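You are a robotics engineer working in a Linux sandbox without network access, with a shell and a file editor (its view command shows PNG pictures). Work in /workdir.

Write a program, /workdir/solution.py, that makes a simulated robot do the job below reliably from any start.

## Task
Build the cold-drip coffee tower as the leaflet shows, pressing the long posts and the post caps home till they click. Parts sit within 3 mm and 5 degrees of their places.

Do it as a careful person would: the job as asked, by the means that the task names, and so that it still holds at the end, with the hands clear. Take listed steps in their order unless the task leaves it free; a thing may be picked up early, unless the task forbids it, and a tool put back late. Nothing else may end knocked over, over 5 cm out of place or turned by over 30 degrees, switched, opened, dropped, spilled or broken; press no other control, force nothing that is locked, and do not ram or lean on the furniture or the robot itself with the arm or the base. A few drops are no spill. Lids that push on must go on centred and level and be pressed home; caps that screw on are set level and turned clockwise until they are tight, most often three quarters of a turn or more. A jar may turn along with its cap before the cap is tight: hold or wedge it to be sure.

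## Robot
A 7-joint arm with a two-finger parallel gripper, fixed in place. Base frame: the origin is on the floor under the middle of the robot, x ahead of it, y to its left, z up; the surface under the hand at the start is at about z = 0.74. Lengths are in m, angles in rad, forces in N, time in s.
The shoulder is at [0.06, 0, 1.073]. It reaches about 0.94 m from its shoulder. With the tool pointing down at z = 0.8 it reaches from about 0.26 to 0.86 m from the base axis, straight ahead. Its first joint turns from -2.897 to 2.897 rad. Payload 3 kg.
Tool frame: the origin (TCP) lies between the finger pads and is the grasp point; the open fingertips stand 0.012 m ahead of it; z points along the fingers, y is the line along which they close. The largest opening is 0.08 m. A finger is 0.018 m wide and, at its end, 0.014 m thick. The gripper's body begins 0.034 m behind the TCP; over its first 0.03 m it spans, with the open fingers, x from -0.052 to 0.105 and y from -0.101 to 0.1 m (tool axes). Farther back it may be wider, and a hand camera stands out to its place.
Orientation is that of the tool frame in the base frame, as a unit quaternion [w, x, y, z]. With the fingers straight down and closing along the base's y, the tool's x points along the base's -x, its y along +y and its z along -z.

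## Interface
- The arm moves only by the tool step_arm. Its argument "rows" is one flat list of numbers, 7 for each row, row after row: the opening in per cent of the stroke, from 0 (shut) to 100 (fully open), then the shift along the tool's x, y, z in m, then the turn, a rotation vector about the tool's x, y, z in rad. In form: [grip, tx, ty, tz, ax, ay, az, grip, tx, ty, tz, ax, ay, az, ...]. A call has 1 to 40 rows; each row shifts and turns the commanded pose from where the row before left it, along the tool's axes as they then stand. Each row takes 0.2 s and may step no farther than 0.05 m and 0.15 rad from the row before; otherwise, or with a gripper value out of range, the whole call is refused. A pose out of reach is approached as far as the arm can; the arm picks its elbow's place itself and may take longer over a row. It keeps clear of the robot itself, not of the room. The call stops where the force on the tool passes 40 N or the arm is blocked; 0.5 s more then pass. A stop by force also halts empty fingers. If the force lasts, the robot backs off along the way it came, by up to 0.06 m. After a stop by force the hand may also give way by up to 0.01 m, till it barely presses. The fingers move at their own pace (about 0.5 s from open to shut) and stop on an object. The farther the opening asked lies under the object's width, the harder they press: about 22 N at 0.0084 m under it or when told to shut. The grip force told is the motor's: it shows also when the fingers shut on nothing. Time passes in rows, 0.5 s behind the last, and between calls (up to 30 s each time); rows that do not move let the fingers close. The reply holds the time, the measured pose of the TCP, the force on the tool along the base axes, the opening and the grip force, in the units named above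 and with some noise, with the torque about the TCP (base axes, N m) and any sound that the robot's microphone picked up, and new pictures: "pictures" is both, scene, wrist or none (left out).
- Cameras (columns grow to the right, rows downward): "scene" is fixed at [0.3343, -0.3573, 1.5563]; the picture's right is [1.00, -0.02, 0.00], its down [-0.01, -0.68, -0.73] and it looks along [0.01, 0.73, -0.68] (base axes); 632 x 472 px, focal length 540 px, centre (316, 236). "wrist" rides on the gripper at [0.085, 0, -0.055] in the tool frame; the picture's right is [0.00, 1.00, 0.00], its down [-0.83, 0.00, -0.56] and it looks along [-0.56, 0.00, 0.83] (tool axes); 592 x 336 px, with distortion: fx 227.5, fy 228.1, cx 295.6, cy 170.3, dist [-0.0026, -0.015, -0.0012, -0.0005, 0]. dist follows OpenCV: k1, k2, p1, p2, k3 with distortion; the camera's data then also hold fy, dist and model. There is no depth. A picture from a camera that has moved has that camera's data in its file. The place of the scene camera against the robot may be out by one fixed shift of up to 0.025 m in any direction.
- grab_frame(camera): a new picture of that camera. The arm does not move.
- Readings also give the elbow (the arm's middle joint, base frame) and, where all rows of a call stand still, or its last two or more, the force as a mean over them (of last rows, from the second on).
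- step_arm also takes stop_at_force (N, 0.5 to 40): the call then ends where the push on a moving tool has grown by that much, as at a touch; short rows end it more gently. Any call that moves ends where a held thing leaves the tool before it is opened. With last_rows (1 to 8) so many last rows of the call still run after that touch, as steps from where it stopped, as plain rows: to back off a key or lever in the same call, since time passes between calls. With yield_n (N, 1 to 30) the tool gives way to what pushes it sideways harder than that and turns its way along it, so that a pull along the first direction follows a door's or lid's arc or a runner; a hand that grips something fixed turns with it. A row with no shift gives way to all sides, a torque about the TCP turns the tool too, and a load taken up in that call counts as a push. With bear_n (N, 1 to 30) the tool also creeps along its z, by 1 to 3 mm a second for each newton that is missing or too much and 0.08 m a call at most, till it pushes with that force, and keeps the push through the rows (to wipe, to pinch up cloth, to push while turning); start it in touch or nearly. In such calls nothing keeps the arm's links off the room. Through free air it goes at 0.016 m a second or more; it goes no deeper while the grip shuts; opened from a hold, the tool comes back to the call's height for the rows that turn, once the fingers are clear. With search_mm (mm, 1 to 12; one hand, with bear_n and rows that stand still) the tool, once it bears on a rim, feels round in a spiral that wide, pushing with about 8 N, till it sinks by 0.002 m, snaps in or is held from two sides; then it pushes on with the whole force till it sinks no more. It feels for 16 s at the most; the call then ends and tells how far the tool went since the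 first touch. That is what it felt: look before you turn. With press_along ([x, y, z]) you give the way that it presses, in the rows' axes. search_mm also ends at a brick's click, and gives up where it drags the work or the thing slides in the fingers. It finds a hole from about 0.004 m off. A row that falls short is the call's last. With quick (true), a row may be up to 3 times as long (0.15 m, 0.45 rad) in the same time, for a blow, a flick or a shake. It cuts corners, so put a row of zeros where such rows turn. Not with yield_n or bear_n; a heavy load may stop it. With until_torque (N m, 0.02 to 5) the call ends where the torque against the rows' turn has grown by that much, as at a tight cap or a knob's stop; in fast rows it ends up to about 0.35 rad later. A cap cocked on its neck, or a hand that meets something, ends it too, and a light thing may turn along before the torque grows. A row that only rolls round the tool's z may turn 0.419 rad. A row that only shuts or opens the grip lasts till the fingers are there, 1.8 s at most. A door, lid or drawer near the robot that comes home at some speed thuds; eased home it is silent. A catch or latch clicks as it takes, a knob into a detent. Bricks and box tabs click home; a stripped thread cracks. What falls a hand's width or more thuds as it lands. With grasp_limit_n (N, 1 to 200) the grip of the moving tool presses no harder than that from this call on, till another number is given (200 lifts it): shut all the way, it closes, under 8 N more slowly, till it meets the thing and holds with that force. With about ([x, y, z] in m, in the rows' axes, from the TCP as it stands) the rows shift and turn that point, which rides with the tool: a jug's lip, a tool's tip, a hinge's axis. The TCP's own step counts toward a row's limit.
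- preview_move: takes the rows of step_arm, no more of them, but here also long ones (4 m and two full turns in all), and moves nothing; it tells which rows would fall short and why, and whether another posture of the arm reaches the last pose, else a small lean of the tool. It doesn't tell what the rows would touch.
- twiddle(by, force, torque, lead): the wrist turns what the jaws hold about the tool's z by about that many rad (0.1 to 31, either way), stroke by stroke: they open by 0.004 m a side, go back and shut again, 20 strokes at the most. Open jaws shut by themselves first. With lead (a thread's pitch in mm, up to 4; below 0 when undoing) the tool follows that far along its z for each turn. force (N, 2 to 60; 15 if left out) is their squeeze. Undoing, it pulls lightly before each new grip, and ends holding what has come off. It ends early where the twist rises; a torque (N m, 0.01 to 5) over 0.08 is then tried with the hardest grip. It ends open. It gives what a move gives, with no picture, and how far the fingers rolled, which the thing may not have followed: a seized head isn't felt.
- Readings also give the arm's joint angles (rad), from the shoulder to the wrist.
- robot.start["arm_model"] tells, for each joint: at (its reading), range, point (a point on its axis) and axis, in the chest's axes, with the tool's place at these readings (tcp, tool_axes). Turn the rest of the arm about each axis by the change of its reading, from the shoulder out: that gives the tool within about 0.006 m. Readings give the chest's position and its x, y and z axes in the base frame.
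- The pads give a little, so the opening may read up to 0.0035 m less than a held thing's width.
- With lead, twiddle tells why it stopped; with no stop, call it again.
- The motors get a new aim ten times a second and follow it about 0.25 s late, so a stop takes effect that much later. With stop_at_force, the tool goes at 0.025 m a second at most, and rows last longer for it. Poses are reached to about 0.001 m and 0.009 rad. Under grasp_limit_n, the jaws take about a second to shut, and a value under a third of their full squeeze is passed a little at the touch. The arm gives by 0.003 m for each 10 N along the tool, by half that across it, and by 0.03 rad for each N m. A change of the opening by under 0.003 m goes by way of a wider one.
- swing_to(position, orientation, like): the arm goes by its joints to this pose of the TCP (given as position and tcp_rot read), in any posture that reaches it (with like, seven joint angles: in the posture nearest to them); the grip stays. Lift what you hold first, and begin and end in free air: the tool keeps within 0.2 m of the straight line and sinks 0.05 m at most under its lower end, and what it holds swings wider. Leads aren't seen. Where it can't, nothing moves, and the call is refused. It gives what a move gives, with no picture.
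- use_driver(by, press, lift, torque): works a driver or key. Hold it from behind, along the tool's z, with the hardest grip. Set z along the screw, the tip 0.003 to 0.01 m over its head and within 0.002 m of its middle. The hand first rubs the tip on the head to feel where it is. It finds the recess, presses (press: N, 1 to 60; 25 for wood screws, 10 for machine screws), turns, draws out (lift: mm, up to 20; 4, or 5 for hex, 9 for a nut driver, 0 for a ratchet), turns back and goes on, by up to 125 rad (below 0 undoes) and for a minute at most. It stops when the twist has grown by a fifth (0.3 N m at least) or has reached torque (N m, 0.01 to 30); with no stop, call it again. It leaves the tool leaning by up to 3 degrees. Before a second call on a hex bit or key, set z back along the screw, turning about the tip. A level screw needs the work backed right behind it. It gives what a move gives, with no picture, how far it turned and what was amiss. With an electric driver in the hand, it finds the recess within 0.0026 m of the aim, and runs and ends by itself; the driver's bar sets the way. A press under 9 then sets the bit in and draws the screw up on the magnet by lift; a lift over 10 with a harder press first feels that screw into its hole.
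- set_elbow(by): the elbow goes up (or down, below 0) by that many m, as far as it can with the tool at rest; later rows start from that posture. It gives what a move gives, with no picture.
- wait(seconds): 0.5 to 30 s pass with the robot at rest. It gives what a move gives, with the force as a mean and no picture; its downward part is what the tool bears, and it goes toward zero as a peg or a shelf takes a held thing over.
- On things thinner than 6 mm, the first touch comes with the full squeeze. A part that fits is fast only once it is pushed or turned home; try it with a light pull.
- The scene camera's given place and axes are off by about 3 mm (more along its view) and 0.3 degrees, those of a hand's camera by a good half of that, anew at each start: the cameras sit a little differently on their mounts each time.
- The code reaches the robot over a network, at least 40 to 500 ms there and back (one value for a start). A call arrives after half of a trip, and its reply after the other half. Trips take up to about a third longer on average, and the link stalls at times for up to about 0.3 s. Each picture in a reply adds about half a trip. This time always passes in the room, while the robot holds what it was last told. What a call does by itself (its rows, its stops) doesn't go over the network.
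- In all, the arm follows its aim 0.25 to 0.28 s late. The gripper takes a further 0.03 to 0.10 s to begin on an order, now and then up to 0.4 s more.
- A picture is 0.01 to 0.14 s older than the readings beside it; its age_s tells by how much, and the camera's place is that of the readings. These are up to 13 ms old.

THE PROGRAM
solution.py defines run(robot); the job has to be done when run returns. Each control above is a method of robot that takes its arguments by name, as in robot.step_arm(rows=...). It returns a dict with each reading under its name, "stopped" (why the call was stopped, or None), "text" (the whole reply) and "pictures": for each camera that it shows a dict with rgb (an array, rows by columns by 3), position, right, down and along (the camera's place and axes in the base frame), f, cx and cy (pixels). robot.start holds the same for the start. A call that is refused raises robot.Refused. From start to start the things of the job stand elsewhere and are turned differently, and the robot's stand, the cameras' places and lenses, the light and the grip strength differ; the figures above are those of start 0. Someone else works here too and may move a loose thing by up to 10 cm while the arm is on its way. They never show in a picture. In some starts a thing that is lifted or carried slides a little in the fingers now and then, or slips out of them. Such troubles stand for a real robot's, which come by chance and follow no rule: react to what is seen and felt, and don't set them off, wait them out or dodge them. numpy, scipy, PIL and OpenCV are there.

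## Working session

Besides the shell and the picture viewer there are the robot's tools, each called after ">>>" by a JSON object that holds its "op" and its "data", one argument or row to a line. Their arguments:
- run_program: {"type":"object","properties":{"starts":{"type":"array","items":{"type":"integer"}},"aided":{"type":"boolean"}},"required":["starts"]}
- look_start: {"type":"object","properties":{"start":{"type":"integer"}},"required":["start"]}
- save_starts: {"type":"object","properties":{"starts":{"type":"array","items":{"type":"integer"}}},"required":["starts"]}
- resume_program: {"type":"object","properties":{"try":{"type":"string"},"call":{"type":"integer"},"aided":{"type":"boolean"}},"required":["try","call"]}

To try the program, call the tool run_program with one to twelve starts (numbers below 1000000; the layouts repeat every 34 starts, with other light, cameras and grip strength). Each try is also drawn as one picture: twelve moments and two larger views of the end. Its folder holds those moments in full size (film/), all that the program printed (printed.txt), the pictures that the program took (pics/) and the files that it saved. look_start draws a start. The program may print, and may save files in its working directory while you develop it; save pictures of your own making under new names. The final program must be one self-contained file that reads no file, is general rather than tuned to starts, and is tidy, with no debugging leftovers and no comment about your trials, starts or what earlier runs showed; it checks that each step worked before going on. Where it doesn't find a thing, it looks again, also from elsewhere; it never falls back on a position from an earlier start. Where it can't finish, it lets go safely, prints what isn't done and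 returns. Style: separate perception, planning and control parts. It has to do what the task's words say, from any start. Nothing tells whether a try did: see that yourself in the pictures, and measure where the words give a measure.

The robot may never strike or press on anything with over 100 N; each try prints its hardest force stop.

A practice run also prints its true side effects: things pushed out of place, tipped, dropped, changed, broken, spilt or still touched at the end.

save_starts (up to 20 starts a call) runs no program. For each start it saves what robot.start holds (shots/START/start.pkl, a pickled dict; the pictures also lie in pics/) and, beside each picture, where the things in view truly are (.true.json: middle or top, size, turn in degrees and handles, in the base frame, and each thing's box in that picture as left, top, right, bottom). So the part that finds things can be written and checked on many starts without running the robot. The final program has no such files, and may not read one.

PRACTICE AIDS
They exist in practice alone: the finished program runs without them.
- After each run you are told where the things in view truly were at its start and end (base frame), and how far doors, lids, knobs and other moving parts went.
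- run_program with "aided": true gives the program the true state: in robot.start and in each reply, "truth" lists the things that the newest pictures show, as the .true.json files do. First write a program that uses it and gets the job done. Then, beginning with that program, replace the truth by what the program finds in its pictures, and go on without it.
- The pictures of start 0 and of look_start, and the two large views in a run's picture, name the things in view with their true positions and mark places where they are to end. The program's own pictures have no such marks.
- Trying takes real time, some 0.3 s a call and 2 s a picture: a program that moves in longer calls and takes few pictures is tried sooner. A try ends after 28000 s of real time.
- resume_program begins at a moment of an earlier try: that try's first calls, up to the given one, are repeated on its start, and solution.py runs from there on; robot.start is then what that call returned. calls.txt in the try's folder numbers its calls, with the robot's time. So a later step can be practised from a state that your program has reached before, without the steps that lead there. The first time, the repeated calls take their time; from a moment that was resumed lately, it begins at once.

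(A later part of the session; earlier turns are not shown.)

```bash
cd /workdir; dev/mk.sh; cat src/a_geom.py src/b_shape.py src/c_kit.py
```

```text
built
"""Builds the cold-drip coffee tower in the order of its leaflet.

Sections: geometry, the kit, perception, planning, control, the job.
"""
from contextlib import suppress
from copy import copy
from dataclasses import dataclass, replace
from functools import cached_property, lru_cache
from itertools import chain, combinations, product

import cv2
import numpy as np
from scipy import ndimage
from scipy.spatial import KDTree
from scipy.spatial.distance import cdist
from scipy.spatial.transform import Rotation

# ============================================================== geometry

MM = 1e-3
DEG = np.pi / 180
UP = np.array([0.0, 0.0, 1.0])
SHOULDER = np.array([0.06, 0.0, 1.073])


def rotation(vector):
    return cv2.Rodrigues(np.asarray(vector, float))[0]


def turn_of(matrix):
    return Rotation.from_matrix(matrix).as_rotvec()


def norm(v):
    return float(np.vdot(v, v)) ** 0.5


def unit(v):
    v = np.asarray(v, float)
    return v / (max(norm(v), 1e-12) if v.ndim == 1 else np.linalg.norm(v, axis=-1, keepdims=True).clip(1e-12))


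def cross(a, b):
    return np.array([a[1] * b[2] - a[2] * b[1], a[2] * b[0] - a[0] * b[2], a[0] * b[1] - a[1] * b[0]])


def wrap(angle, period=2 * np.pi):
    return (angle + period / 2) % period - period / 2


def heading(angle):
    return np.array([np.cos(angle), np.sin(angle), 0.0])


def swing_between(a, b):
    """The least rotation that takes the unit vector a to b."""
    axis = np.cross(a, b)
    return rotation(unit(axis) * np.arctan2(norm(axis), a @ b))


class Pose:
    """A rigid placement: rotation matrix R and origin p."""

    def __init__(self, p=(0, 0, 0), R=None):
        self.p = np.array(p, float)
        self.R = np.eye(3) if R is None else np.array(R, float)

    def __matmul__(self, other):
        return Pose(self.R @ other.p + self.p, self.R @ other.R)

    def __call__(self, points):
        return np.asarray(points) @ self.R.T + self.p

    def inverse(self):
        return Pose(-self.R.T @ self.p, self.R.T)

    def shifted(self, by):
        return Pose(self.p + by, self.R)

    def nudged(self, six):
        """Shifted and turned in its own axes."""
        return self @ Pose(six[:3], rotation(six[3:6]))

    @property
    def axis(self):
        return self.R[:, 2]

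    @property
    def yaw(self):
        return float(np.arctan2(self.R[1, 0], self.R[0, 0]))

    @property
    def lean(self):
        return float(np.arctan2(np.hypot(self.R[0, 2], self.R[1, 2]), self.R[2, 2]))


def standing(point, yaw=0.0):
    return Pose(point, rotation(UP * yaw))


def pointing(point, axis):
    return Pose(point, swing_between(UP, unit(axis + 1e-9 * heading(0))))


def hand_down(yaw, pitch=0.0):
    """The tool pointing down, its camera looking toward yaw; a pitch above zero swings the fingers that way."""
    cy, sy, cp, sp = np.cos(yaw), np.sin(yaw), np.cos(pitch), np.sin(pitch)
    return np.array([[-cy * cp, -sy, cy * sp], [-sy * cp, cy, sy * sp], [-sp, 0, -cp]])


def between(a, b, share):
    return Pose(a.p + share * (b.p - a.p), a.R @ rotation(share * turn_of(a.R.T @ b.R)))


def at_height(pose, z):
    return pose.shifted((z - pose.p[2]) * UP)


def flat(v):
    return np.asarray(v) * [1, 1, 0]


# ============================================================== the kit

class Lathe:
    """A solid of revolution. Its section is a closed polygon of (radius, height) corners in mm, counter-clockwise.

    Its edges in a picture are its silhouettes and the rings at the corners listed in marks.
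    """

    def __init__(self, section, marks=(), centre=(0, 0, 0), clear=False, hollow=False):
        self.corners = np.array(section, float) * MM
        self.marks, self.clear, self.hollow = marks, clear, hollow
        self.centre = np.array(centre, float) * MM
        sides = np.roll(self.corners, -1, 0) - self.corners
        self.normals = unit(np.c_[sides[:, 1], -sides[:, 0]])
        self.low, self.high = self.corners[:, 1].min(), self.corners[:, 1].max()
        self.radius = self.corners[:, 0].max()
        self.cell = 0.25 * MM
        cells = np.round((self.corners - [0, self.low]) / self.cell).astype(np.int32) + [0, 4]
        filled = np.zeros((cells[:, 1].max() + 5, cells[:, 0].max() + 5), np.uint8)
        self.filled = cv2.erode(cv2.fillPoly(filled, [cells], 1), np.ones((3, 3), np.uint8)) > 0

    def hides(self, points, eye):
        """Which of the points lie behind this solid, seen from the eye."""
        if self.clear or self.hollow:
            return np.zeros(len(points), bool)
        start = points - self.centre
        ray = unit(eye - points)
        flat = np.maximum((ray[:, :2] ** 2).sum(1), 1e-9)
        mid = -(start[:, :2] * ray[:, :2]).sum(1) / flat
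        half = np.sqrt(np.maximum(mid ** 2 - ((start[:, :2] ** 2).sum(1) - self.radius ** 2) / flat, 0))
        rise = np.where(np.abs(ray[:, 2]) < 1e-6, 1e-6, ray[:, 2])
        ends = np.sort([(self.low - start[:, 2]) / rise, (self.high - start[:, 2]) / rise], 0)
        first = np.maximum(np.maximum(mid - half, ends[0]), 0)
        last = np.minimum(np.minimum(mid + half, ends[1]), np.linalg.norm(eye - points, axis=1))
        hidden = np.zeros(len(points), bool)
        met = last > first
        along = first[met, None] + (last - first)[met, None] * np.linspace(0.02, 0.98, 24)
        path = start[met, None] + along[..., None] * ray[met, None]
        row = np.clip((path[..., 2] - self.low) / self.cell + 4.5, 0, self.filled.shape[0] - 1).astype(int)
        col = np.clip(np.hypot(path[..., 0], path[..., 1]) / self.cell + 0.5, 0, self.filled.shape[1] - 1).astype(int)
        hidden[met] = self.filled[row, col].any(1)
        return hidden

    def edges(self, eye, spacing):
        """Points on the edges seen from the eye, their tangents and the outward directions there."""
        eye = eye - self.centre
        found = []
        for i, (r, z) in enumerate(self.corners):
            before, after = self.normals[i - 1], self.normals[i]
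            r1, z1 = self.corners[(i + 1) % len(self.corners)]
            convex = before[0] * after[1] - before[1] * after[0] > 0
            if r > 0 and (i in self.marks or (convex and not self.hollow)):
                angle = np.linspace(0, 2 * np.pi, max(12, int(2 * np.pi * r / spacing)), endpoint=False)
                out = np.c_[np.cos(angle), np.sin(angle), 0 * angle]
                ring = r * out + z * UP
                facing = [((n[0] * out + n[1] * UP) * (eye - ring)).sum(1) > 0 for n in (before, after)]
                keep = facing[0] ^ facing[1]
                if i in self.marks:
                    keep = facing[0] | facing[1] | self.clear
                both = before + after
                found.append((ring[keep], np.cross(UP, out)[keep], (both[0] * out + both[1] * UP)[keep]))
            if after[0] > 0.05 and max(r, r1) > 0 and not self.hollow:
                cosine = (r + after[1] / after[0] * (z - eye[2])) / max(np.hypot(*eye[:2]), 1e-9)
                if abs(cosine) < 1:
                    for side in (-1, 1):
                        out = heading(np.arctan2(eye[1], eye[0]) + side * np.arccos(cosine))
                        a, b = r * out + z * UP, r1 * out + z1 * UP
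                        count = max(1, int(norm(np.cross(b - a, unit(eye - a))) / spacing))
                        line = a + (np.arange(count)[:, None] + 0.5) / count * (b - a)
                        found.append((line, np.tile(unit(b - a), (count, 1)),
                                      np.tile(after[0] * out + after[1] * UP, (count, 1))))
        points, tangents, outward = (np.vstack(column) for column in zip(*found))
        return points + self.centre, tangents, outward


def solid(*outer, **options):
    """A lathe that is filled up to its axis, from its outer corners, bottom to top."""
    return Lathe([*outer, (0, outer[-1][1]), (0, outer[0][1])], **options)


def bore(radius, top, centre):
    """The mouth of a hole."""
    return Lathe([(radius + 1, top), (radius, top), (radius, top - 1)], marks=(1,), centre=centre, hollow=True)


@dataclass
class Hold:
    """Where the fingers take a part, in mm: how low on it they reach, its width there, and how far off its axis."""
    height: float
    width: float
    offset: float = 0


@dataclass(eq=False)
class Kind:
    """One sort of part. Its measures are in mm, heights counted from its foot.

    rings are circles (radius, height) that stand out in a picture from above, and
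    patches are areas (inner radius, outer radius, height, tint) of a known colour.
    """
    name: str
    count: int
    lathes: list
    patches: list
    rings: list = ()
    usual: float = 0    # the score that its rings and patches usually reach
    raised: float = 0   # how far its foot stands over the table before it is used
    entry: float = 0    # how deep it sinks into its seat
    holds: tuple = ()   # for when it stands upright
    spare: tuple = ()   # more holds, for when it has fallen over
    flank: tuple = ()   # more tints, which show when it has fallen over
    brass: tuple = ()   # the heights of fittings that look like a post cap

    @property
    def height(self):
        return max(lathe.high for lathe in self.lathes)

    @property
    def radius(self):
        return max(lathe.radius for lathe in self.lathes)

    @property
    def stands(self):
        """Whether it can stand on the table by itself."""
        return self.corners[0, 0] > 8 * MM

    @property
    def slender(self):
        return self.height > 4 * self.radius

    @property
    def tints(self):
        return {tint for *_, tint in self.patches} | set(self.flank)

    @cached_property
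    def corners(self):
        return np.vstack([lathe.corners for lathe in self.lathes if not lathe.hollow])

    def hull(self, count):
        """Rings of that many points round its corners."""
        return np.array([r * heading(2 * np.pi * k / count) + z * UP for r, z in self.corners if r for k in range(count)])


# Tints against the white table: lightness, red over blue, and green over both, as logarithms.
WALNUT, CORK, BRASS, THIN_BRASS = (-1.22, 0.47, -0.04), (-0.47, 0.57, 0.05), (-0.6, 0.9, 0.25), (-0.5, 0.6, 0.18)
BLACK, STEEL, MESH = (-1.5, -0.06, -0.02), (-0.59, -0.05, -0.01), (-0.24, 0.04, 0.01)
GLASS, DEEP_GLASS, COLLAR = (-0.22, -0.05, 0.02), (-0.41, -0.04, 0.02), (-1.0, -0.04, 0.0)

SOCKETS = np.array([66 * heading(k * 120 * DEG) for k in range(3)])

BASE = Kind('tower base', 1,
            [Lathe([(84, 3), (84, 22), (39.8, 22), (39.8, 17), (0, 17), (0, 3)]), *(bore(5.1, 22, s) for s in SOCKETS)],
            rings=[(84, 20), (39, 20)], usual=0.55, patches=[(44, 78, 20, WALNUT), (0, 34, 20, CORK)])
SHELF = Kind('round shelf', 2,
             [Lathe([(84, 0), (84, 12), (28.3, 12), (28.3, 0)]), *(bore(5.7, 12, s) for s in SOCKETS)],
             rings=[(84, 8), (28, 8)], usual=0.68, patches=[(34, 78, 8, WALNUT)], holds=(Hold(2.5, 55.7, -56.2), Hold(2.5, 55.7, 56.2)), entry=25)
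LONG_POST = Kind('long post', 3,
                 [solid((3.8, 0), (5, 1.5), (5, 13), (10, 13), (10, 164), (5, 164), (5, 187), (3.3, 189))],
                 patches=[(0, 5, 45, WALNUT), (0, 5, 95, WALNUT), (0, 5, 155, WALNUT)],
                 raised=5, entry=13, holds=(Hold(165, 10),), spare=tuple(Hold(z, 20) for z in (16, 40, 65, 90, 115, 143)))
SHORT_POST = Kind('short post', 3,
                  [solid((10, 0), (10, 16), (10, 106), (5, 106), (5, 127), (3.3, 129), marks=(1,))],
                  patches=[(0, 5, 32, WALNUT), (0, 5, 82, WALNUT)],
                  raised=18, entry=13, brass=(8,), holds=(Hold(108, 10),), spare=tuple(Hold(z, 20) for z in (4, 25, 45, 65, 86)))
NEEDLE = Kind('valve needle', 1, [solid((0.5, 0), (3, 8), (3, 108), (8, 108), (8, 126.5), (6.5, 127.5))],
              patches=[(0, 5, 116, BRASS)], raised=4, entry=107, holds=(Hold(111, 16),),
              spare=tuple(Hold(z, 6) for z in (12, 30, 60, 88)), flank=(THIN_BRASS,), brass=(117,))
CAP = Kind('post cap', 3, [solid((10, 0), (10, 17), (5.6, 22))],
           rings=[(10, 8)], usual=0.25, patches=[(0, 7, 8, BRASS)], holds=(Hold(3, 20),), entry=11)
FILTER = Kind('filter disc', 1, [solid((21, 0), (22, 1.5), (22, 5), (2.5, 5), (2.5, 45), (7, 45), (7, 57.5))],
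              rings=[(22, 4), (7, 50)], usual=0.26, patches=[(8, 18, 4, MESH)],
              entry=67, holds=(Hold(51, 14),), flank=(STEEL,))
SHOWER_LID = Kind('shower lid', 1,
                  [Lathe([(22, 0), (23, 1.5), (23, 7), (28, 7), (28, 19), (25, 19), (21, 3), (0, 3), (0, 0)], marks=(5,))],
                  rings=[(24.5, 20)], usual=0.55, patches=[(0, 20, 14, STEEL)], holds=(Hold(8, 56),), entry=7)
FUNNEL_LID = Kind('funnel lid', 1, [solid((20, 0), (22, 2), (22, 8), (27.8, 8), (27.8, 19), (26.8, 20))],
                  rings=[(28, 14)], usual=0.65, patches=[(0, 23, 14, BLACK)], holds=(Hold(9, 55),), entry=8)
FLASK_LID = Kind('flask lid', 1, [solid((20, 0), (22, 2), (22, 8), (28.8, 8), (28.8, 19), (27.8, 20)), bore(4.5, 20, (0, 0, 0))],
                 rings=[(29, 14)], usual=0.62, patches=[(7, 24, 14, WALNUT)], holds=(Hold(9, 57),), entry=8)
CARAFE = Kind('glass carafe', 1,
              [solid((36, 0), (38.8, 3), (38.8, 52), (32, 70), (25.8, 86.3), (25.8, 105), marks=(5,), clear=True)],
              rings=[(38, 4), (38.8, 50), (25, 100)], usual=0.35, patches=[(0, 30, 50, GLASS)], holds=(Hold(91, 51.6),), entry=5)
CYLINDER = Kind('grounds cylinder', 1,
                [Lathe([(34, 17.6), (34, 25.3), (27.6, 25.3), (27.6, 17.6)]),
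                 solid((27.5, 25.3), (27.5, 74.6), marks=(1,), clear=True)],
                rings=[(34, 20), (27, 75)], usual=0.33, patches=[(28, 33, 20, COLLAR), (0, 20, 50, DEEP_GLASS)],
                entry=17.5, holds=(Hold(58, 55),), spare=(Hold(28, 55), Hold(43, 55)))
FLASK = Kind('water flask', 1,
             [Lathe([(34.1, 15.3), (34.1, 21), (27.5, 21), (27.5, 15.3)]),
              solid((27.7, 21), (33.5, 27), (41.2, 38), (45.7, 48), (45.5, 58), (44.1, 68), (36.4, 78), (27.2, 87.7),
                    (27.2, 104.6), marks=(8,), clear=True)],
             rings=[(34, 20), (45.7, 50), (26.5, 100)], usual=0.26, patches=[(0, 38, 50, GLASS)],
             entry=15.3, holds=(Hold(90, 54.4),), flank=(COLLAR,), brass=(5, 15))

KINDS = [BASE, SHELF, LONG_POST, SHORT_POST, FLASK, CARAFE, CYLINDER,
         FUNNEL_LID, FLASK_LID, SHOWER_LID, FILTER, NEEDLE, CAP]
RACK_SLOTS = [(LONG_POST, -38, 56), (LONG_POST, 22, 56), (LONG_POST, 82, 56),
              (SHORT_POST, -56, 0), (SHORT_POST, 0, 0), (SHORT_POST, 56, 0), (NEEDLE, 109, 0)]
# The rack as upright columns (u, v, top, radius): its plate, the pins for the short posts and the boss for the needle.
RACK_TOP = np.array([*((u, 28, 18, 50) for u in np.linspace(-28, 82, 6)),
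                     *((27 + u * (105 - r), 28 + v * (50 - r), 18, r) for u in (-1, 1) for v in (-1, 1) for r in (6, 20)),
                     *((u, 0, 30, 4.5) for u in (-56, 0, 56)), (109, 0, 52, 9)])
TABLE = 0.74
STROKE = 0.08
UPRIGHT = 12 * DEG


@dataclass(eq=False)
class Part:
    kind: Kind
    pose: Pose           # of its foot
    slot: tuple = None   # its place in the rack, while it stands there

    @property
    def middle(self):
        return self.pose(UP * self.kind.height / 2)

    @property
    def upright(self):
        return self.pose.lean < UPRIGHT

    @property
    def lowest(self):
        return self.pose.p[2] + (self.kind.corners @ [-np.sin(self.pose.lean), np.cos(self.pose.lean)]).min()


def racked(rack, slots):
    return [Part(kind, rack @ Pose(np.array([u, v, kind.raised]) * MM), (kind, u, v)) for kind, u, v in slots]


@dataclass
class Step:
    """One line of the leaflet: a kind goes on the part that guides it, its foot that many mm over the table."""
    kind: Kind
    guide: Kind
    height: float
    socket: bool = False
    clicks: bool = False
    drop: float = 1.5   # how far over its seat it is let go, to settle by its own weight
    lead: float = 0     # for a part that nothing guides as it falls: how far ahead of the hand it is aimed


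LEAFLET = [*[Step(LONG_POST, BASE, 9.5, socket=True, clicks=True, drop=3)] * 3,
           Step(CARAFE, BASE, 17.2),
           Step(FUNNEL_LID, CARAFE, 114.2),
           Step(SHELF, LONG_POST, 172.5),
           Step(CYLINDER, SHELF, 166.5),
           Step(FILTER, CYLINDER, 174, drop=18, lead=1),
           Step(SHOWER_LID, CYLINDER, 234.5),
           *[Step(SHORT_POST, SHELF, 184.2, socket=True)] * 3,
           Step(SHELF, SHORT_POST, 289.8),
           *[Step(CAP, SHELF, 301.5, socket=True, clicks=True, drop=0)] * 3,
           Step(FLASK, SHELF, 285.7),
           Step(FLASK_LID, FLASK, 382.3),
           Step(NEEDLE, FLASK_LID, 295)]


def steps_left(tower):
    left = list(LEAFLET)
    for part in tower[1:]:
        left.remove(next(step for step in left if step.kind is part.kind))
    return left


def seats(step, tower):
    """The free places in the tower for the part of this step."""
    guides = [part.pose for part in tower if part.kind is step.guide]
    yaw = tower[0].pose.yaw
    if step.kind is SHELF:
        places = [np.mean([post.p for post in guides], 0)]
        yaw += np.mean([wrap(np.arctan2(*(post.p - places[0])[1::-1]) - yaw, 120 * DEG) for post in guides])
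    else:
        places = guides[-1](SOCKETS * MM) if step.socket else [guides[-1].p]
    poses = [standing(flat(place) + (TABLE + step.height * MM) * UP, yaw) for place in places]
    return [pose for pose in poses if not any(part.kind is step.kind and norm(part.pose.p - pose.p) < 0.02 for part in tower)]


def sits_at(part, pose):
    return norm(part.pose.p - pose.p) < 2.7 * MM and part.pose.lean < 4 * DEG
```

>>> {"op": "run_program", "data": {
  "starts": [146,180,133,134,135,136,137,138,139,140,141,142]
}}

```text
start 146: the program ran to its end; ended at 2284 s after 813 calls; force stops 0; side effects: none; picture: runs/039_start146/film.png
truly, at the start (base frame, m): tower base middle [0.585, 0.559, 0.751], turned -46.0 degrees; short post middle [0.534, 0.342, 0.822], turned -51.0 degrees; short post middle [0.569, 0.298, 0.822], turned -51.0 degrees; short post middle [0.604, 0.255, 0.822], turned -51.0 degrees; round shelf middle [0.333, 0.662, 0.746], turned -44.0 degrees; round shelf middle [0.066, 0.685, 0.746], turned 131.0 degrees; glass carafe middle [0.51, 0.156, 0.792], turned 132.0 degrees; funnel lid middle [0.24, 0.406, 0.75], turned 30.0 degrees; grounds cylinder middle [0.705, 0.131, 0.777], turned 19.0 degrees; filter disc middle [0.486, 0.467, 0.769], turned 155.0 degrees; shower lid middle [0.163, 0.499, 0.749], turned -75.0 degrees; water flask middle [0.863, 0.233, 0.792], turned -178.0 degrees; flask lid middle [0.185, 0.774, 0.75], turned -89.0 degrees; valve needle middle [0.638, 0.214, 0.807], turned -51.0 degrees; long post middle [0.589, 0.363, 0.839], turned -51.0 degrees; post cap middle [0.408, 0.251, 0.751], turned -146.0 degrees
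truly, at the end (base frame, m): tower base middle [0.585, 0.559, 0.751], turned -46.0 degrees; short post middle [0.632, 0.604, 0.989], turned 43.0 degrees; short post middle [0.521, 0.577, 0.989], turned 34.0 degrees; short post middle [0.601, 0.494, 0.989], turned 74.0 degrees; round shelf middle [0.585, 0.558, 0.918], turned -46.0 degrees; round shelf middle [0.585, 0.559, 1.035], turned 73.0 degrees; glass carafe middle [0.585, 0.558, 0.809], turned 156.0 degrees; funnel lid middle [0.584, 0.558, 0.864], turned 53.0 degrees; grounds cylinder middle [0.586, 0.558, 0.944], turned 72.0 degrees; filter disc middle [0.586, 0.558, 0.943], turned -171.0 degrees; shower lid middle [0.587, 0.559, 0.984], turned -112.0 degrees; water flask middle [0.584, 0.559, 1.078], turned 166.0 degrees; flask lid middle [0.584, 0.56, 1.132], turned -145.0 degrees; valve needle middle [0.583, 0.56, 1.098], turned -96.0 degrees; long post middle [0.633, 0.604, 0.844], turned 23.0 degrees; post cap middle [0.521, 0.577, 1.052], turned -132.0 degrees
Setback: the post cap does not sit right.
Setback: the post cap does not go in.
Setback: the post cap is not where it was.
The tower is built.

start 180: the program ran to its end; ended at 1002 s after 453 calls; force stops 0; side effects: none; picture: runs/039_start180/film.png
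truly, at the start (base frame, m): tower base middle [0.585, 0.559, 0.751], turned -46.0 degrees; short post middle [0.534, 0.342, 0.822], turned -51.0 degrees; short post middle [0.569, 0.298, 0.822], turned -51.0 degrees; short post middle [0.604, 0.255, 0.822], turned -51.0 degrees; round shelf middle [0.333, 0.662, 0.746], turned -44.0 degrees; round shelf middle [0.066, 0.685, 0.746], turned 131.0 degrees; glass carafe middle [0.51, 0.156, 0.792], turned 132.0 degrees; funnel lid middle [0.24, 0.406, 0.75], turned 30.0 degrees; grounds cylinder middle [0.705, 0.131, 0.777], turned 19.0 degrees; filter disc middle [0.486, 0.467, 0.769], turned 155.0 degrees; shower lid middle [0.163, 0.499, 0.749], turned -75.0 degrees; water flask middle [0.863, 0.233, 0.792], turned -178.0 degrees; flask lid middle [0.185, 0.774, 0.75], turned -89.0 degrees; valve needle middle [0.638, 0.214, 0.807], turned -51.0 degrees; long post middle [0.589, 0.363, 0.839], turned -51.0 degrees; post cap middle [0.408, 0.251, 0.751], turned -146.0 degrees
truly, at the end (base frame, m): tower base middle [0.585, 0.559, 0.751], turned -46.0 degrees; short post middle [0.632, 0.604, 0.989], turned 43.0 degrees; short post middle [0.521, 0.577, 0.989], turned 35.0 degrees; short post middle [0.6, 0.495, 0.989], turned 74.0 degrees; round shelf middle [0.585, 0.558, 0.918], turned -47.0 degrees; round shelf middle [0.584, 0.559, 1.035], turned 74.0 degrees; glass carafe middle [0.585, 0.558, 0.809], turned 156.0 degrees; grounds cylinder middle [0.584, 0.558, 0.944], turned 72.0 degrees; filter disc middle [0.584, 0.558, 0.943], turned -171.0 degrees; shower lid middle [0.584, 0.558, 0.984], turned -112.0 degrees; water flask middle [0.583, 0.558, 1.078], turned -154.0 degrees; flask lid middle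 [0.583, 0.558, 1.132], turned -124.0 degrees; valve needle middle [0.583, 0.558, 1.098], turned -66.0 degrees; long post middle [0.633, 0.604, 0.844], turned 23.0 degrees; post cap middle [0.521, 0.577, 1.052], turned -132.0 degrees; long post middle [0.521, 0.577, 0.844], turned 23.0 degrees
The tower is built.

start 133: the program ran to its end; ended at 1152 s after 481 calls; force stops 0; side effects: none; picture: runs/039_start133/film.png
truly, at the start (base frame, m): tower base middle [0.519, 0.358, 0.751], turned -46.0 degrees; short post middle [0.61, 0.264, 0.822], turned -41.0 degrees; short post middle [0.652, 0.228, 0.822], turned -41.0 degrees; short post middle [0.694, 0.191, 0.822], turned -41.0 degrees; round shelf middle [0.364, 0.59, 0.746], turned -45.0 degrees; round shelf middle [0.111, 0.676, 0.746], turned -89.0 degrees; glass carafe middle [0.418, 0.239, 0.792], turned 29.0 degrees; funnel lid middle [0.297, 0.422, 0.75], turned 136.0 degrees; grounds cylinder middle [0.912, 0.215, 0.777], turned 21.0 degrees; filter disc middle [0.244, 0.47, 0.769], turned -42.0 degrees; shower lid middle [0.152, 0.414, 0.749], turned 141.0 degrees; water flask middle [0.646, 0.019, 0.792], turned -126.0 degrees; flask lid middle [0.286, 0.811, 0.75], turned -167.0 degrees; valve needle middle [0.734, 0.156, 0.807], turned -41.0 degrees; long post middle [0.66, 0.295, 0.839], turned -41.0 degrees; post cap middle [0.297, 0.296, 0.751], turned -108.0 degrees
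truly, at the end (base frame, m): tower base middle [0.519, 0.358, 0.751], turned -46.0 degrees; short post middle [0.455, 0.377, 0.989], turned 75.0 degrees; short post middle [0.566, 0.404, 0.989], turned -117.0 degrees; short post middle [0.534, 0.295, 0.989], turned 3.0 degrees; round shelf middle [0.519, 0.358, 0.918], turned -46.0 degrees; round shelf middle [0.518, 0.359, 1.035], turned -46.0 degrees; glass carafe middle [0.519, 0.358, 0.809], turned 43.0 degrees; funnel lid middle [0.518, 0.358, 0.864], turned -44.0 degrees; grounds cylinder middle [0.518, 0.358, 0.944], turned -5.0 degrees; filter disc middle [0.519, 0.358, 0.943], turned -77.0 degrees; shower lid middle [0.519, 0.358, 0.984], turned 108.0 degrees; water flask middle [0.519, 0.359, 1.078], turned -91.0 degrees; flask lid middle [0.518, 0.359, 1.132], turned 156.0 degrees; valve needle middle [0.518, 0.359, 1.098], turned -16.0 degrees; long post middle [0.455, 0.377, 0.844], turned 13.0 degrees; post cap middle [0.455, 0.377, 1.052], turned -114.0 degrees
Setback: the part slipped out of the fingers.
The tower is built.

start 134: the program ran to its end; ended at 1036 s after 450 calls; force stops 0; side effects: none; picture: runs/039_start134/film.png
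truly, at the start (base frame, m): tower base middle [0.521, 0.436, 0.751], turned -131.0 degrees; short post middle [0.656, 0.362, 0.822], turned -66.0 degrees; short post middle [0.679, 0.311, 0.822], turned -66.0 degrees; short post middle [0.702, 0.26, 0.822], turned -66.0 degrees; round shelf middle [0.329, 0.626, 0.746], turned -45.0 degrees; round shelf middle [0.063, 0.702, 0.746], turned -76.0 degrees; glass carafe middle [0.389, 0.268, 0.792], turned -38.0 degrees; funnel lid middle [0.273, 0.473, 0.75], turned -35.0 degrees; grounds cylinder middle [0.617, 0.182, 0.777], turned 117.0 degrees; filter disc middle [0.534, 0.609, 0.769], turned 136.0 degrees; shower lid middle [0.161, 0.455, 0.749], turned -58.0 degrees; water flask middle [0.663, 0.0, 0.792], turned -14.0 degrees; flask lid middle [0.198, 0.833, 0.75], turned -154.0 degrees; valve needle middle [0.723, 0.212, 0.807], turned -66.0 degrees; long post middle [0.714, 0.369, 0.839], turned -66.0 degrees; post cap middle [0.257, 0.386, 0.751], turned -13.0 degrees
truly, at the end (base frame, m): tower base middle [0.521, 0.436, 0.751], turned -131.0 degrees; short post middle [0.458, 0.414, 0.989], turned -141.0 degrees; short post middle [0.533, 0.501, 0.989], turned -131.0 degrees; short post middle [0.57, 0.393, 0.989], turned 30.0 degrees; round shelf middle [0.521, 0.436, 0.918], turned -11.0 degrees; round shelf middle [0.52, 0.436, 1.035], turned -130.0 degrees; glass carafe middle [0.521, 0.435, 0.809], turned 1.0 degrees; grounds cylinder middle [0.521, 0.435, 0.944], turned 147.0 degrees; filter disc middle [0.521, 0.435, 0.943], turned 46.0 degrees; water flask middle [0.52, 0.436, 1.078], turned 25.0 degrees; flask lid middle [0.52, 0.437, 1.132], turned 169.0 degrees; valve needle middle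 [0.52, 0.437, 1.098], turned -41.0 degrees; long post middle [0.458, 0.415, 0.844], turned -111.0 degrees; post cap middle [0.57, 0.393, 1.052], turned -34.0 degrees; long post middle [0.533, 0.501, 0.844], turned -141.0 degrees; post cap middle [0.533, 0.501, 1.052], turned 103.0 degrees
The tower is built.

start 135: the program ran to its end; ended at 1138 s after 481 calls; force stops 0; side effects: none; picture: runs/039_start135/film.png
truly, at the start (base frame, m): tower base middle [0.404, 0.488, 0.751], turned -121.0 degrees; short post middle [0.561, 0.394, 0.822], turned -29.0 degrees; short post middle [0.61, 0.367, 0.822], turned -29.0 degrees; short post middle [0.659, 0.34, 0.822], turned -29.0 degrees; round shelf middle [0.22, 0.625, 0.746], turned 62.0 degrees; round shelf middle [-0.014, 0.738, 0.746], turned 110.0 degrees; glass carafe middle [0.378, 0.259, 0.792], turned -135.0 degrees; funnel lid middle [0.093, 0.49, 0.75], turned 51.0 degrees; grounds cylinder middle [0.528, 0.039, 0.777], turned -137.0 degrees; filter disc middle [0.193, 0.433, 0.769], turned 129.0 degrees; shower lid middle [0.034, 0.546, 0.749], turned -56.0 degrees; water flask middle [0.622, 0.134, 0.792], turned -75.0 degrees; flask lid middle [0.164, 0.806, 0.75], turned 73.0 degrees; valve needle middle [0.705, 0.314, 0.807], turned -29.0 degrees; long post middle [0.604, 0.435, 0.839], turned -29.0 degrees; post cap middle [0.494, 0.295, 0.751], turned 173.0 degrees
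truly, at the end (base frame, m): tower base middle [0.404, 0.488, 0.751], turned -121.0 degrees; short post middle [0.346, 0.456, 0.989], turned -102.0 degrees; short post middle [0.405, 0.554, 0.989], turned 18.0 degrees; short post middle [0.461, 0.454, 0.989], turned 49.0 degrees; round shelf middle [0.404, 0.488, 0.918], turned 119.0 degrees; round shelf middle [0.404, 0.487, 1.035], turned 119.0 degrees; glass carafe middle [0.405, 0.488, 0.809], turned -87.0 degrees; funnel lid middle [0.404, 0.488, 0.864], turned -90.0 degrees; grounds cylinder middle [0.405, 0.488, 0.944], turned -89.0 degrees; filter disc middle [0.403, 0.488, 0.943], turned 128.0 degrees; shower lid middle [0.405, 0.487, 0.984], turned -87.0 degrees; water flask middle [0.404, 0.488, 1.078], turned -28.0 degrees; flask lid middle [0.404, 0.487, 1.132], turned 60.0 degrees; valve needle middle [0.539, 0.661, 0.746], turned -34.0 degrees; long post middle [0.346, 0.456, 0.844], turned 29.0 degrees; post cap middle [0.405, 0.554, 1.052], turned 131.0 degrees
The tower is built.

start 136: the program ran to its end; ended at 1170 s after 489 calls; force stops 0; side effects: none; picture: runs/039_start136/film.png
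truly, at the start (base frame, m): tower base middle [0.413, 0.434, 0.751], turned -43.0 degrees; short post middle [0.544, 0.336, 0.822], turned -32.0 degrees; short post middle [0.591, 0.306, 0.822], turned -32.0 degrees; short post middle [0.639, 0.276, 0.822], turned -32.0 degrees; round shelf middle [0.289, 0.687, 0.746], turned -44.0 degrees; round shelf middle [-0.057, 0.729, 0.746], turned 21.0 degrees; glass carafe middle [0.512, 0.233, 0.792], turned 8.0 degrees; funnel lid middle [0.278, 0.376, 0.75], turned 48.0 degrees; grounds cylinder middle [0.467, 0.107, 0.777], turned 148.0 degrees; filter disc middle [0.129, 0.574, 0.769], turned -62.0 degrees; shower lid middle [0.042, 0.499, 0.749], turned -53.0 degrees; water flask middle [0.643, 0.104, 0.792], turned 35.0 degrees; flask lid middle [0.2, 0.827, 0.75], turned 119.0 degrees; valve needle middle [0.683, 0.247, 0.807], turned -32.0 degrees; long post middle [0.589, 0.373, 0.839], turned -32.0 degrees; post cap middle [0.222, 0.403, 0.751], turned 125.0 degrees
truly, at the end (base frame, m): tower base middle [0.413, 0.434, 0.751], turned -43.0 degrees; short post middle [0.349, 0.449, 0.989], turned -93.0 degrees; short post middle [0.458, 0.482, 0.989], turned 27.0 degrees; short post middle [0.432, 0.37, 0.989], turned 77.0 degrees; round shelf middle [0.412, 0.434, 0.918], turned -43.0 degrees; round shelf middle [0.413, 0.433, 1.035], turned -43.0 degrees; glass carafe middle [0.412, 0.433, 0.809], turned 25.0 degrees; funnel lid middle [0.413, 0.433, 0.864], turned -145.0 degrees; grounds cylinder middle [0.411, 0.433, 0.944], turned -176.0 degrees; filter disc middle [0.412, 0.433, 0.943], turned -95.0 degrees; shower lid middle [0.412, 0.433, 0.984], turned -96.0 degrees; water flask middle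 [0.412, 0.434, 1.078], turned 62.0 degrees; flask lid middle [0.413, 0.433, 1.132], turned 106.0 degrees; valve needle middle [0.413, 0.433, 1.098], turned -5.0 degrees; long post middle [0.348, 0.449, 0.844], turned 27.0 degrees; post cap middle [0.458, 0.482, 1.052], turned -169.0 degrees
Setback: the part slipped out of the fingers.
The tower is built.

start 137: the program ran to its end; ended at 1037 s after 456 calls; force stops 0; side effects: none; picture: runs/039_start137/film.png
truly, at the start (base frame, m): tower base middle [0.37, 0.499, 0.751], turned 149.0 degrees; short post middle [0.526, 0.299, 0.822], turned -6.0 degrees; short post middle [0.581, 0.293, 0.822], turned -6.0 degrees; short post middle [0.637, 0.287, 0.822], turned -6.0 degrees; round shelf middle [0.219, 0.679, 0.746], turned -42.0 degrees; round shelf middle [-0.066, 0.718, 0.746], turned -133.0 degrees; glass carafe middle [0.311, 0.264, 0.792], turned 44.0 degrees; funnel lid middle [0.177, 0.394, 0.75], turned 175.0 degrees; grounds cylinder middle [0.436, 0.229, 0.777], turned -66.0 degrees; filter disc middle [0.164, 0.532, 0.769], turned -115.0 degrees; shower lid middle [0.061, 0.59, 0.749], turned 150.0 degrees; water flask middle [0.561, 0.073, 0.792], turned -162.0 degrees; flask lid middle [0.058, 0.795, 0.75], turned 57.0 degrees; valve needle middle [0.69, 0.282, 0.807], turned -6.0 degrees; long post middle [0.549, 0.353, 0.839], turned -6.0 degrees; post cap middle [0.382, 0.296, 0.751], turned 160.0 degrees
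truly, at the end (base frame, m): tower base middle [0.37, 0.499, 0.751], turned 149.0 degrees; short post middle [0.339, 0.557, 0.989], turned 58.0 degrees; short post middle [0.336, 0.443, 0.989], turned 49.0 degrees; short post middle [0.437, 0.497, 0.989], turned 29.0 degrees; round shelf middle [0.371, 0.499, 0.918], turned -92.0 degrees; round shelf middle [0.37, 0.499, 1.035], turned 149.0 degrees; glass carafe middle [0.371, 0.499, 0.809], turned 113.0 degrees; grounds cylinder middle [0.37, 0.499, 0.944], turned -37.0 degrees; filter disc middle [0.37, 0.5, 0.943], turned -97.0 degrees; water flask middle [0.369, 0.499, 1.078], turned -112.0 degrees; flask lid middle [0.368, 0.498, 1.132], turned 27.0 degrees; valve needle middle [0.368, 0.498, 1.098], turned 29.0 degrees; long post middle [0.339, 0.557, 0.844], turned 28.0 degrees; post cap middle [0.339, 0.557, 1.052], turned 179.0 degrees; long post middle [0.336, 0.443, 0.844], turned 28.0 degrees; post cap middle [0.336, 0.443, 1.052], turned 168.0 degrees
The tower is built.

start 138: the program ran to its end; ended at 1566 s after 542 calls; force stops 0; side effects: none; picture: runs/039_start138/film.png
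truly, at the start (base frame, m): tower base middle [0.51, 0.494, 0.751], turned -33.0 degrees; short post middle [0.663, 0.431, 0.822], turned -66.0 degrees; short post middle [0.687, 0.38, 0.822], turned -66.0 degrees; short post middle [0.71, 0.329, 0.822], turned -66.0 degrees; round shelf middle [0.371, 0.663, 0.746], turned -47.0 degrees; round shelf middle [0.087, 0.74, 0.746], turned -11.0 degrees; glass carafe middle [0.511, 0.274, 0.792], turned -49.0 degrees; funnel lid middle [0.315, 0.368, 0.75], turned 154.0 degrees; grounds cylinder middle [0.625, 0.253, 0.777], turned 140.0 degrees; filter disc middle [0.303, 0.515, 0.769], turned 62.0 degrees; shower lid middle [0.177, 0.556, 0.749], turned -177.0 degrees; water flask middle [0.577, 0.143, 0.792], turned -156.0 degrees; flask lid middle [0.285, 0.801, 0.75], turned 27.0 degrees; valve needle middle [0.731, 0.28, 0.807], turned -66.0 degrees; long post middle [0.722, 0.438, 0.839], turned -66.0 degrees; post cap middle [0.475, 0.201, 0.751], turned 91.0 degrees
truly, at the end (base frame, m): tower base middle [0.51, 0.494, 0.751], turned -33.0 degrees; short post middle [0.443, 0.497, 0.989], turned -144.0 degrees; short post middle [0.545, 0.549, 0.989], turned -103.0 degrees; short post middle [0.54, 0.434, 0.989], turned -133.0 degrees; round shelf middle [0.51, 0.493, 0.918], turned -34.0 degrees; round shelf middle [0.509, 0.493, 1.035], turned -33.0 degrees; glass carafe middle [0.51, 0.493, 0.809], turned -21.0 degrees; funnel lid middle [0.511, 0.492, 0.864], turned -39.0 degrees; grounds cylinder middle [0.509, 0.493, 0.944], turned 137.0 degrees; filter disc middle [0.509, 0.493, 0.943], turned 69.0 degrees; shower lid middle [0.509, 0.494, 0.984], turned 128.0 degrees; water flask middle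 [0.509, 0.493, 1.078], turned -130.0 degrees; flask lid middle [0.508, 0.494, 1.132], turned 4.0 degrees; valve needle middle [0.508, 0.495, 1.098], turned -44.0 degrees; long post middle [0.444, 0.498, 0.844], turned -93.0 degrees; post cap middle [0.443, 0.497, 1.052], turned 127.0 degrees
Setback: the part slipped out of the fingers.
Setback: the part slipped out of the fingers.
Setback: the part slipped out of the fingers.
The tower is built.

start 139: the program ran to its end; ended at 1240 s after 479 calls; force stops 1, the hardest at 40 N; side effects: none; picture: runs/039_start139/film.png
truly, at the start (base frame, m): tower base middle [0.545, 0.415, 0.751], turned -72.0 degrees; short post middle [0.666, 0.289, 0.822], turned -58.0 degrees; short post middle [0.696, 0.242, 0.822], turned -58.0 degrees; short post middle [0.726, 0.195, 0.822], turned -58.0 degrees; round shelf middle [0.359, 0.564, 0.746], turned -52.0 degrees; round shelf middle [0.047, 0.62, 0.746], turned 59.0 degrees; glass carafe middle [0.408, 0.181, 0.792], turned -82.0 degrees; funnel lid middle [0.298, 0.415, 0.75], turned 43.0 degrees; grounds cylinder middle [0.538, 0.04, 0.777], turned 117.0 degrees; filter disc middle [0.242, 0.347, 0.769], turned 136.0 degrees; shower lid middle [0.15, 0.481, 0.749], turned -51.0 degrees; water flask middle [0.685, -0.059, 0.792], turned -99.0 degrees; flask lid middle [0.256, 0.758, 0.75], turned 61.0 degrees; valve needle middle [0.754, 0.149, 0.807], turned -58.0 degrees; long post middle [0.723, 0.304, 0.839], turned -58.0 degrees; post cap middle [0.367, 0.389, 0.751], turned 119.0 degrees
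truly, at the end (base frame, m): tower base middle [0.545, 0.415, 0.751], turned -72.0 degrees; short post middle [0.496, 0.46, 0.989], turned -112.0 degrees; short post middle [0.608, 0.436, 0.989], turned 16.0 degrees; short post middle [0.531, 0.351, 0.989], turned 47.0 degrees; round shelf middle [0.545, 0.416, 0.918], turned -72.0 degrees; round shelf middle [0.545, 0.416, 1.035], turned 47.0 degrees; glass carafe middle [0.546, 0.414, 0.809], turned 25.0 degrees; funnel lid middle [0.545, 0.414, 0.864], turned -40.0 degrees; grounds cylinder middle [0.544, 0.415, 0.944], turned 164.0 degrees; filter disc middle [0.544, 0.415, 0.943], turned 113.0 degrees; shower lid middle [0.544, 0.415, 0.984], turned -103.0 degrees; water flask middle [0.545, 0.416, 1.078], turned -52.0 degrees; flask lid middle [0.545, 0.417, 1.132], turned 47.0 degrees; valve needle middle [0.544, 0.417, 1.098], turned -33.0 degrees; long post middle [0.496, 0.46, 0.844], turned -112.0 degrees; post cap middle [0.608, 0.436, 1.052], turned 116.0 degrees
Setback: the arm was stopped (stopped in row 10: the force on the tool passed its limit at 40 N (the readings are from after the stop); the commanded pose is now the measured one).
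The tower is built.

start 140: the program ran to its end; ended at 1099 s after 438 calls; force stops 0; side effects: none; picture: runs/039_start140/film.png
truly, at the start (base frame, m): tower base middle [0.425, 0.315, 0.751], turned -131.0 degrees; short post middle [0.588, 0.297, 0.822], turned -46.0 degrees; short post middle [0.627, 0.257, 0.822], turned -46.0 degrees; short post middle [0.666, 0.216, 0.822], turned -46.0 degrees; round shelf middle [0.26, 0.463, 0.746], turned -59.0 degrees; round shelf middle [-0.013, 0.564, 0.746], turned 147.0 degrees; glass carafe middle [0.444, 0.01, 0.792], turned 175.0 degrees; funnel lid middle [0.184, 0.302, 0.75], turned 101.0 degrees; grounds cylinder middle [0.535, 0.194, 0.777], turned -124.0 degrees; filter disc middle [0.258, 0.233, 0.769], turned 108.0 degrees; shower lid middle [0.118, 0.372, 0.749], turned -61.0 degrees; water flask middle [0.707, -0.091, 0.792], turned -7.0 degrees; flask lid middle [0.203, 0.659, 0.75], turned -51.0 degrees; valve needle middle [0.703, 0.178, 0.807], turned -46.0 degrees; long post middle [0.641, 0.323, 0.839], turned -46.0 degrees; post cap middle [0.34, 0.194, 0.751], turned 134.0 degrees
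truly, at the end (base frame, m): tower base middle [0.425, 0.315, 0.751], turned -131.0 degrees; short post middle [0.363, 0.293, 0.989], turned -152.0 degrees; short post middle [0.438, 0.379, 0.989], turned 29.0 degrees; short post middle [0.474, 0.271, 0.989], turned 40.0 degrees; round shelf middle [0.425, 0.314, 0.918], turned -131.0 degrees; round shelf middle [0.425, 0.314, 1.035], turned -12.0 degrees; glass carafe middle [0.425, 0.315, 0.809], turned 135.0 degrees; grounds cylinder middle [0.425, 0.314, 0.944], turned -175.0 degrees; filter disc middle [0.424, 0.314, 0.943], turned 87.0 degrees; shower lid middle [0.425, 0.313, 0.984], turned -112.0 degrees; water flask middle [0.426, 0.315, 1.078], turned 41.0 degrees; flask lid middle [0.425, 0.316, 1.132], turned -61.0 degrees; valve needle middle [0.425, 0.316, 1.098], turned -20.0 degrees; long post middle [0.363, 0.293, 0.844], turned 19.0 degrees; post cap middle [0.438, 0.379, 1.052], turned 122.0 degrees; long post middle [0.438, 0.379, 0.844], turned -11.0 degrees
The tower is built.

start 141: the program ran to its end; ended at 1438 s after 558 calls; force stops 0; side effects: none; picture: runs/039_start141/film.png
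truly, at the start (base frame, m): tower base middle [0.557, 0.428, 0.751], turned -39.0 degrees; short post middle [0.705, 0.292, 0.822], turned -35.0 degrees; short post middle [0.751, 0.26, 0.822], turned -35.0 degrees; short post middle [0.797, 0.227, 0.822], turned -35.0 degrees; round shelf middle [0.419, 0.612, 0.746], turned 34.0 degrees; round shelf middle [0.154, 0.688, 0.746], turned 85.0 degrees; glass carafe middle [0.785, 0.46, 0.792], turned 123.0 degrees; funnel lid middle [0.349, 0.408, 0.75], turned -39.0 degrees; grounds cylinder middle [0.59, 0.195, 0.777], turned -42.0 degrees; filter disc middle [0.288, 0.551, 0.769], turned -43.0 degrees; shower lid middle [0.235, 0.479, 0.749], turned -22.0 degrees; water flask middle [0.673, 0.072, 0.792], turned -27.0 degrees; flask lid middle [0.349, 0.762, 0.75], turned 58.0 degrees; valve needle middle [0.84, 0.197, 0.807], turned -35.0 degrees; long post middle [0.752, 0.327, 0.839], turned -35.0 degrees; post cap middle [0.527, 0.165, 0.751], turned -48.0 degrees
truly, at the end (base frame, m): tower base middle [0.557, 0.428, 0.751], turned -39.0 degrees; short post middle [0.492, 0.438, 0.989], turned 11.0 degrees; short post middle [0.599, 0.479, 0.989], turned 31.0 degrees; short post middle [0.581, 0.367, 0.989], turned 20.0 degrees; round shelf middle [0.558, 0.428, 0.918], turned 81.0 degrees; round shelf middle [0.557, 0.428, 1.035], turned 81.0 degrees; glass carafe middle [0.559, 0.429, 0.809], turned -66.0 degrees; funnel lid middle [0.558, 0.429, 0.864], turned -38.0 degrees; grounds cylinder middle [0.557, 0.429, 0.944], turned -11.0 degrees; filter disc middle [0.557, 0.429, 0.943], turned -71.0 degrees; shower lid middle [0.556, 0.43, 0.984], turned -51.0 degrees; water flask middle [0.559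, 0.429, 1.078], turned 5.0 degrees; flask lid middle [0.558, 0.429, 1.132], turned 39.0 degrees; valve needle middle [0.558, 0.43, 1.098], turned -11.0 degrees; long post middle [0.492, 0.439, 0.844], turned 10.0 degrees; post cap middle [0.492, 0.438, 1.052], turned 4.0 degrees
The tower is built.

start 142: the program ran to its end; ended at 982 s after 413 calls; force stops 0; side effects: none; picture: runs/039_start142/film.png
truly, at the start (base frame, m): tower base middle [0.424, 0.388, 0.751], turned 134.0 degrees; short post middle [0.649, 0.327, 0.822], turned -46.0 degrees; short post middle [0.688, 0.286, 0.822], turned -46.0 degrees; short post middle [0.727, 0.246, 0.822], turned -46.0 degrees; round shelf middle [0.294, 0.547, 0.746], turned -43.0 degrees; round shelf middle [0.045, 0.642, 0.746], turned -3.0 degrees; glass carafe middle [0.487, 0.194, 0.792], turned 63.0 degrees; funnel lid middle [0.241, 0.334, 0.75], turned -134.0 degrees; grounds cylinder middle [0.525, 0.009, 0.777], turned -64.0 degrees; filter disc middle [0.198, 0.716, 0.769], turned -133.0 degrees; shower lid middle [0.14, 0.41, 0.749], turned -56.0 degrees; water flask middle [0.691, 0.094, 0.792], turned -150.0 degrees; flask lid middle [0.248, 0.777, 0.75], turned -83.0 degrees; valve needle middle [0.764, 0.208, 0.807], turned -46.0 degrees; long post middle [0.702, 0.353, 0.839], turned -46.0 degrees; post cap middle [0.186, 0.47, 0.751], turned 68.0 degrees
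truly, at the end (base frame, m): tower base middle [0.424, 0.388, 0.751], turned 134.0 degrees; short post middle [0.376, 0.342, 0.989], turned 23.0 degrees; short post middle [0.408, 0.452, 0.989], turned 24.0 degrees; short post middle [0.487, 0.37, 0.989], turned 65.0 degrees; round shelf middle [0.424, 0.387, 0.918], turned -106.0 degrees; round shelf middle [0.424, 0.388, 1.035], turned -105.0 degrees; glass carafe middle [0.423, 0.388, 0.809], turned 16.0 degrees; grounds cylinder middle [0.424, 0.387, 0.944], turned -20.0 degrees; filter disc middle [0.424, 0.387, 0.943], turned -159.0 degrees; water flask middle [0.423, 0.388, 1.078], turned -115.0 degrees; flask lid middle [0.423, 0.387, 1.132], turned -99.0 degrees; valve needle middle [0.423, 0.387, 1.098], turned -16.0 degrees; long post middle [0.376, 0.342, 0.844], turned 14.0 degrees; post cap middle [0.376, 0.342, 1.052], turned 72.0 degrees; long post middle [0.408, 0.452, 0.844], turned 14.0 degrees; post cap middle [0.408, 0.452, 1.052], turned -142.0 degrees
The tower is built.
```

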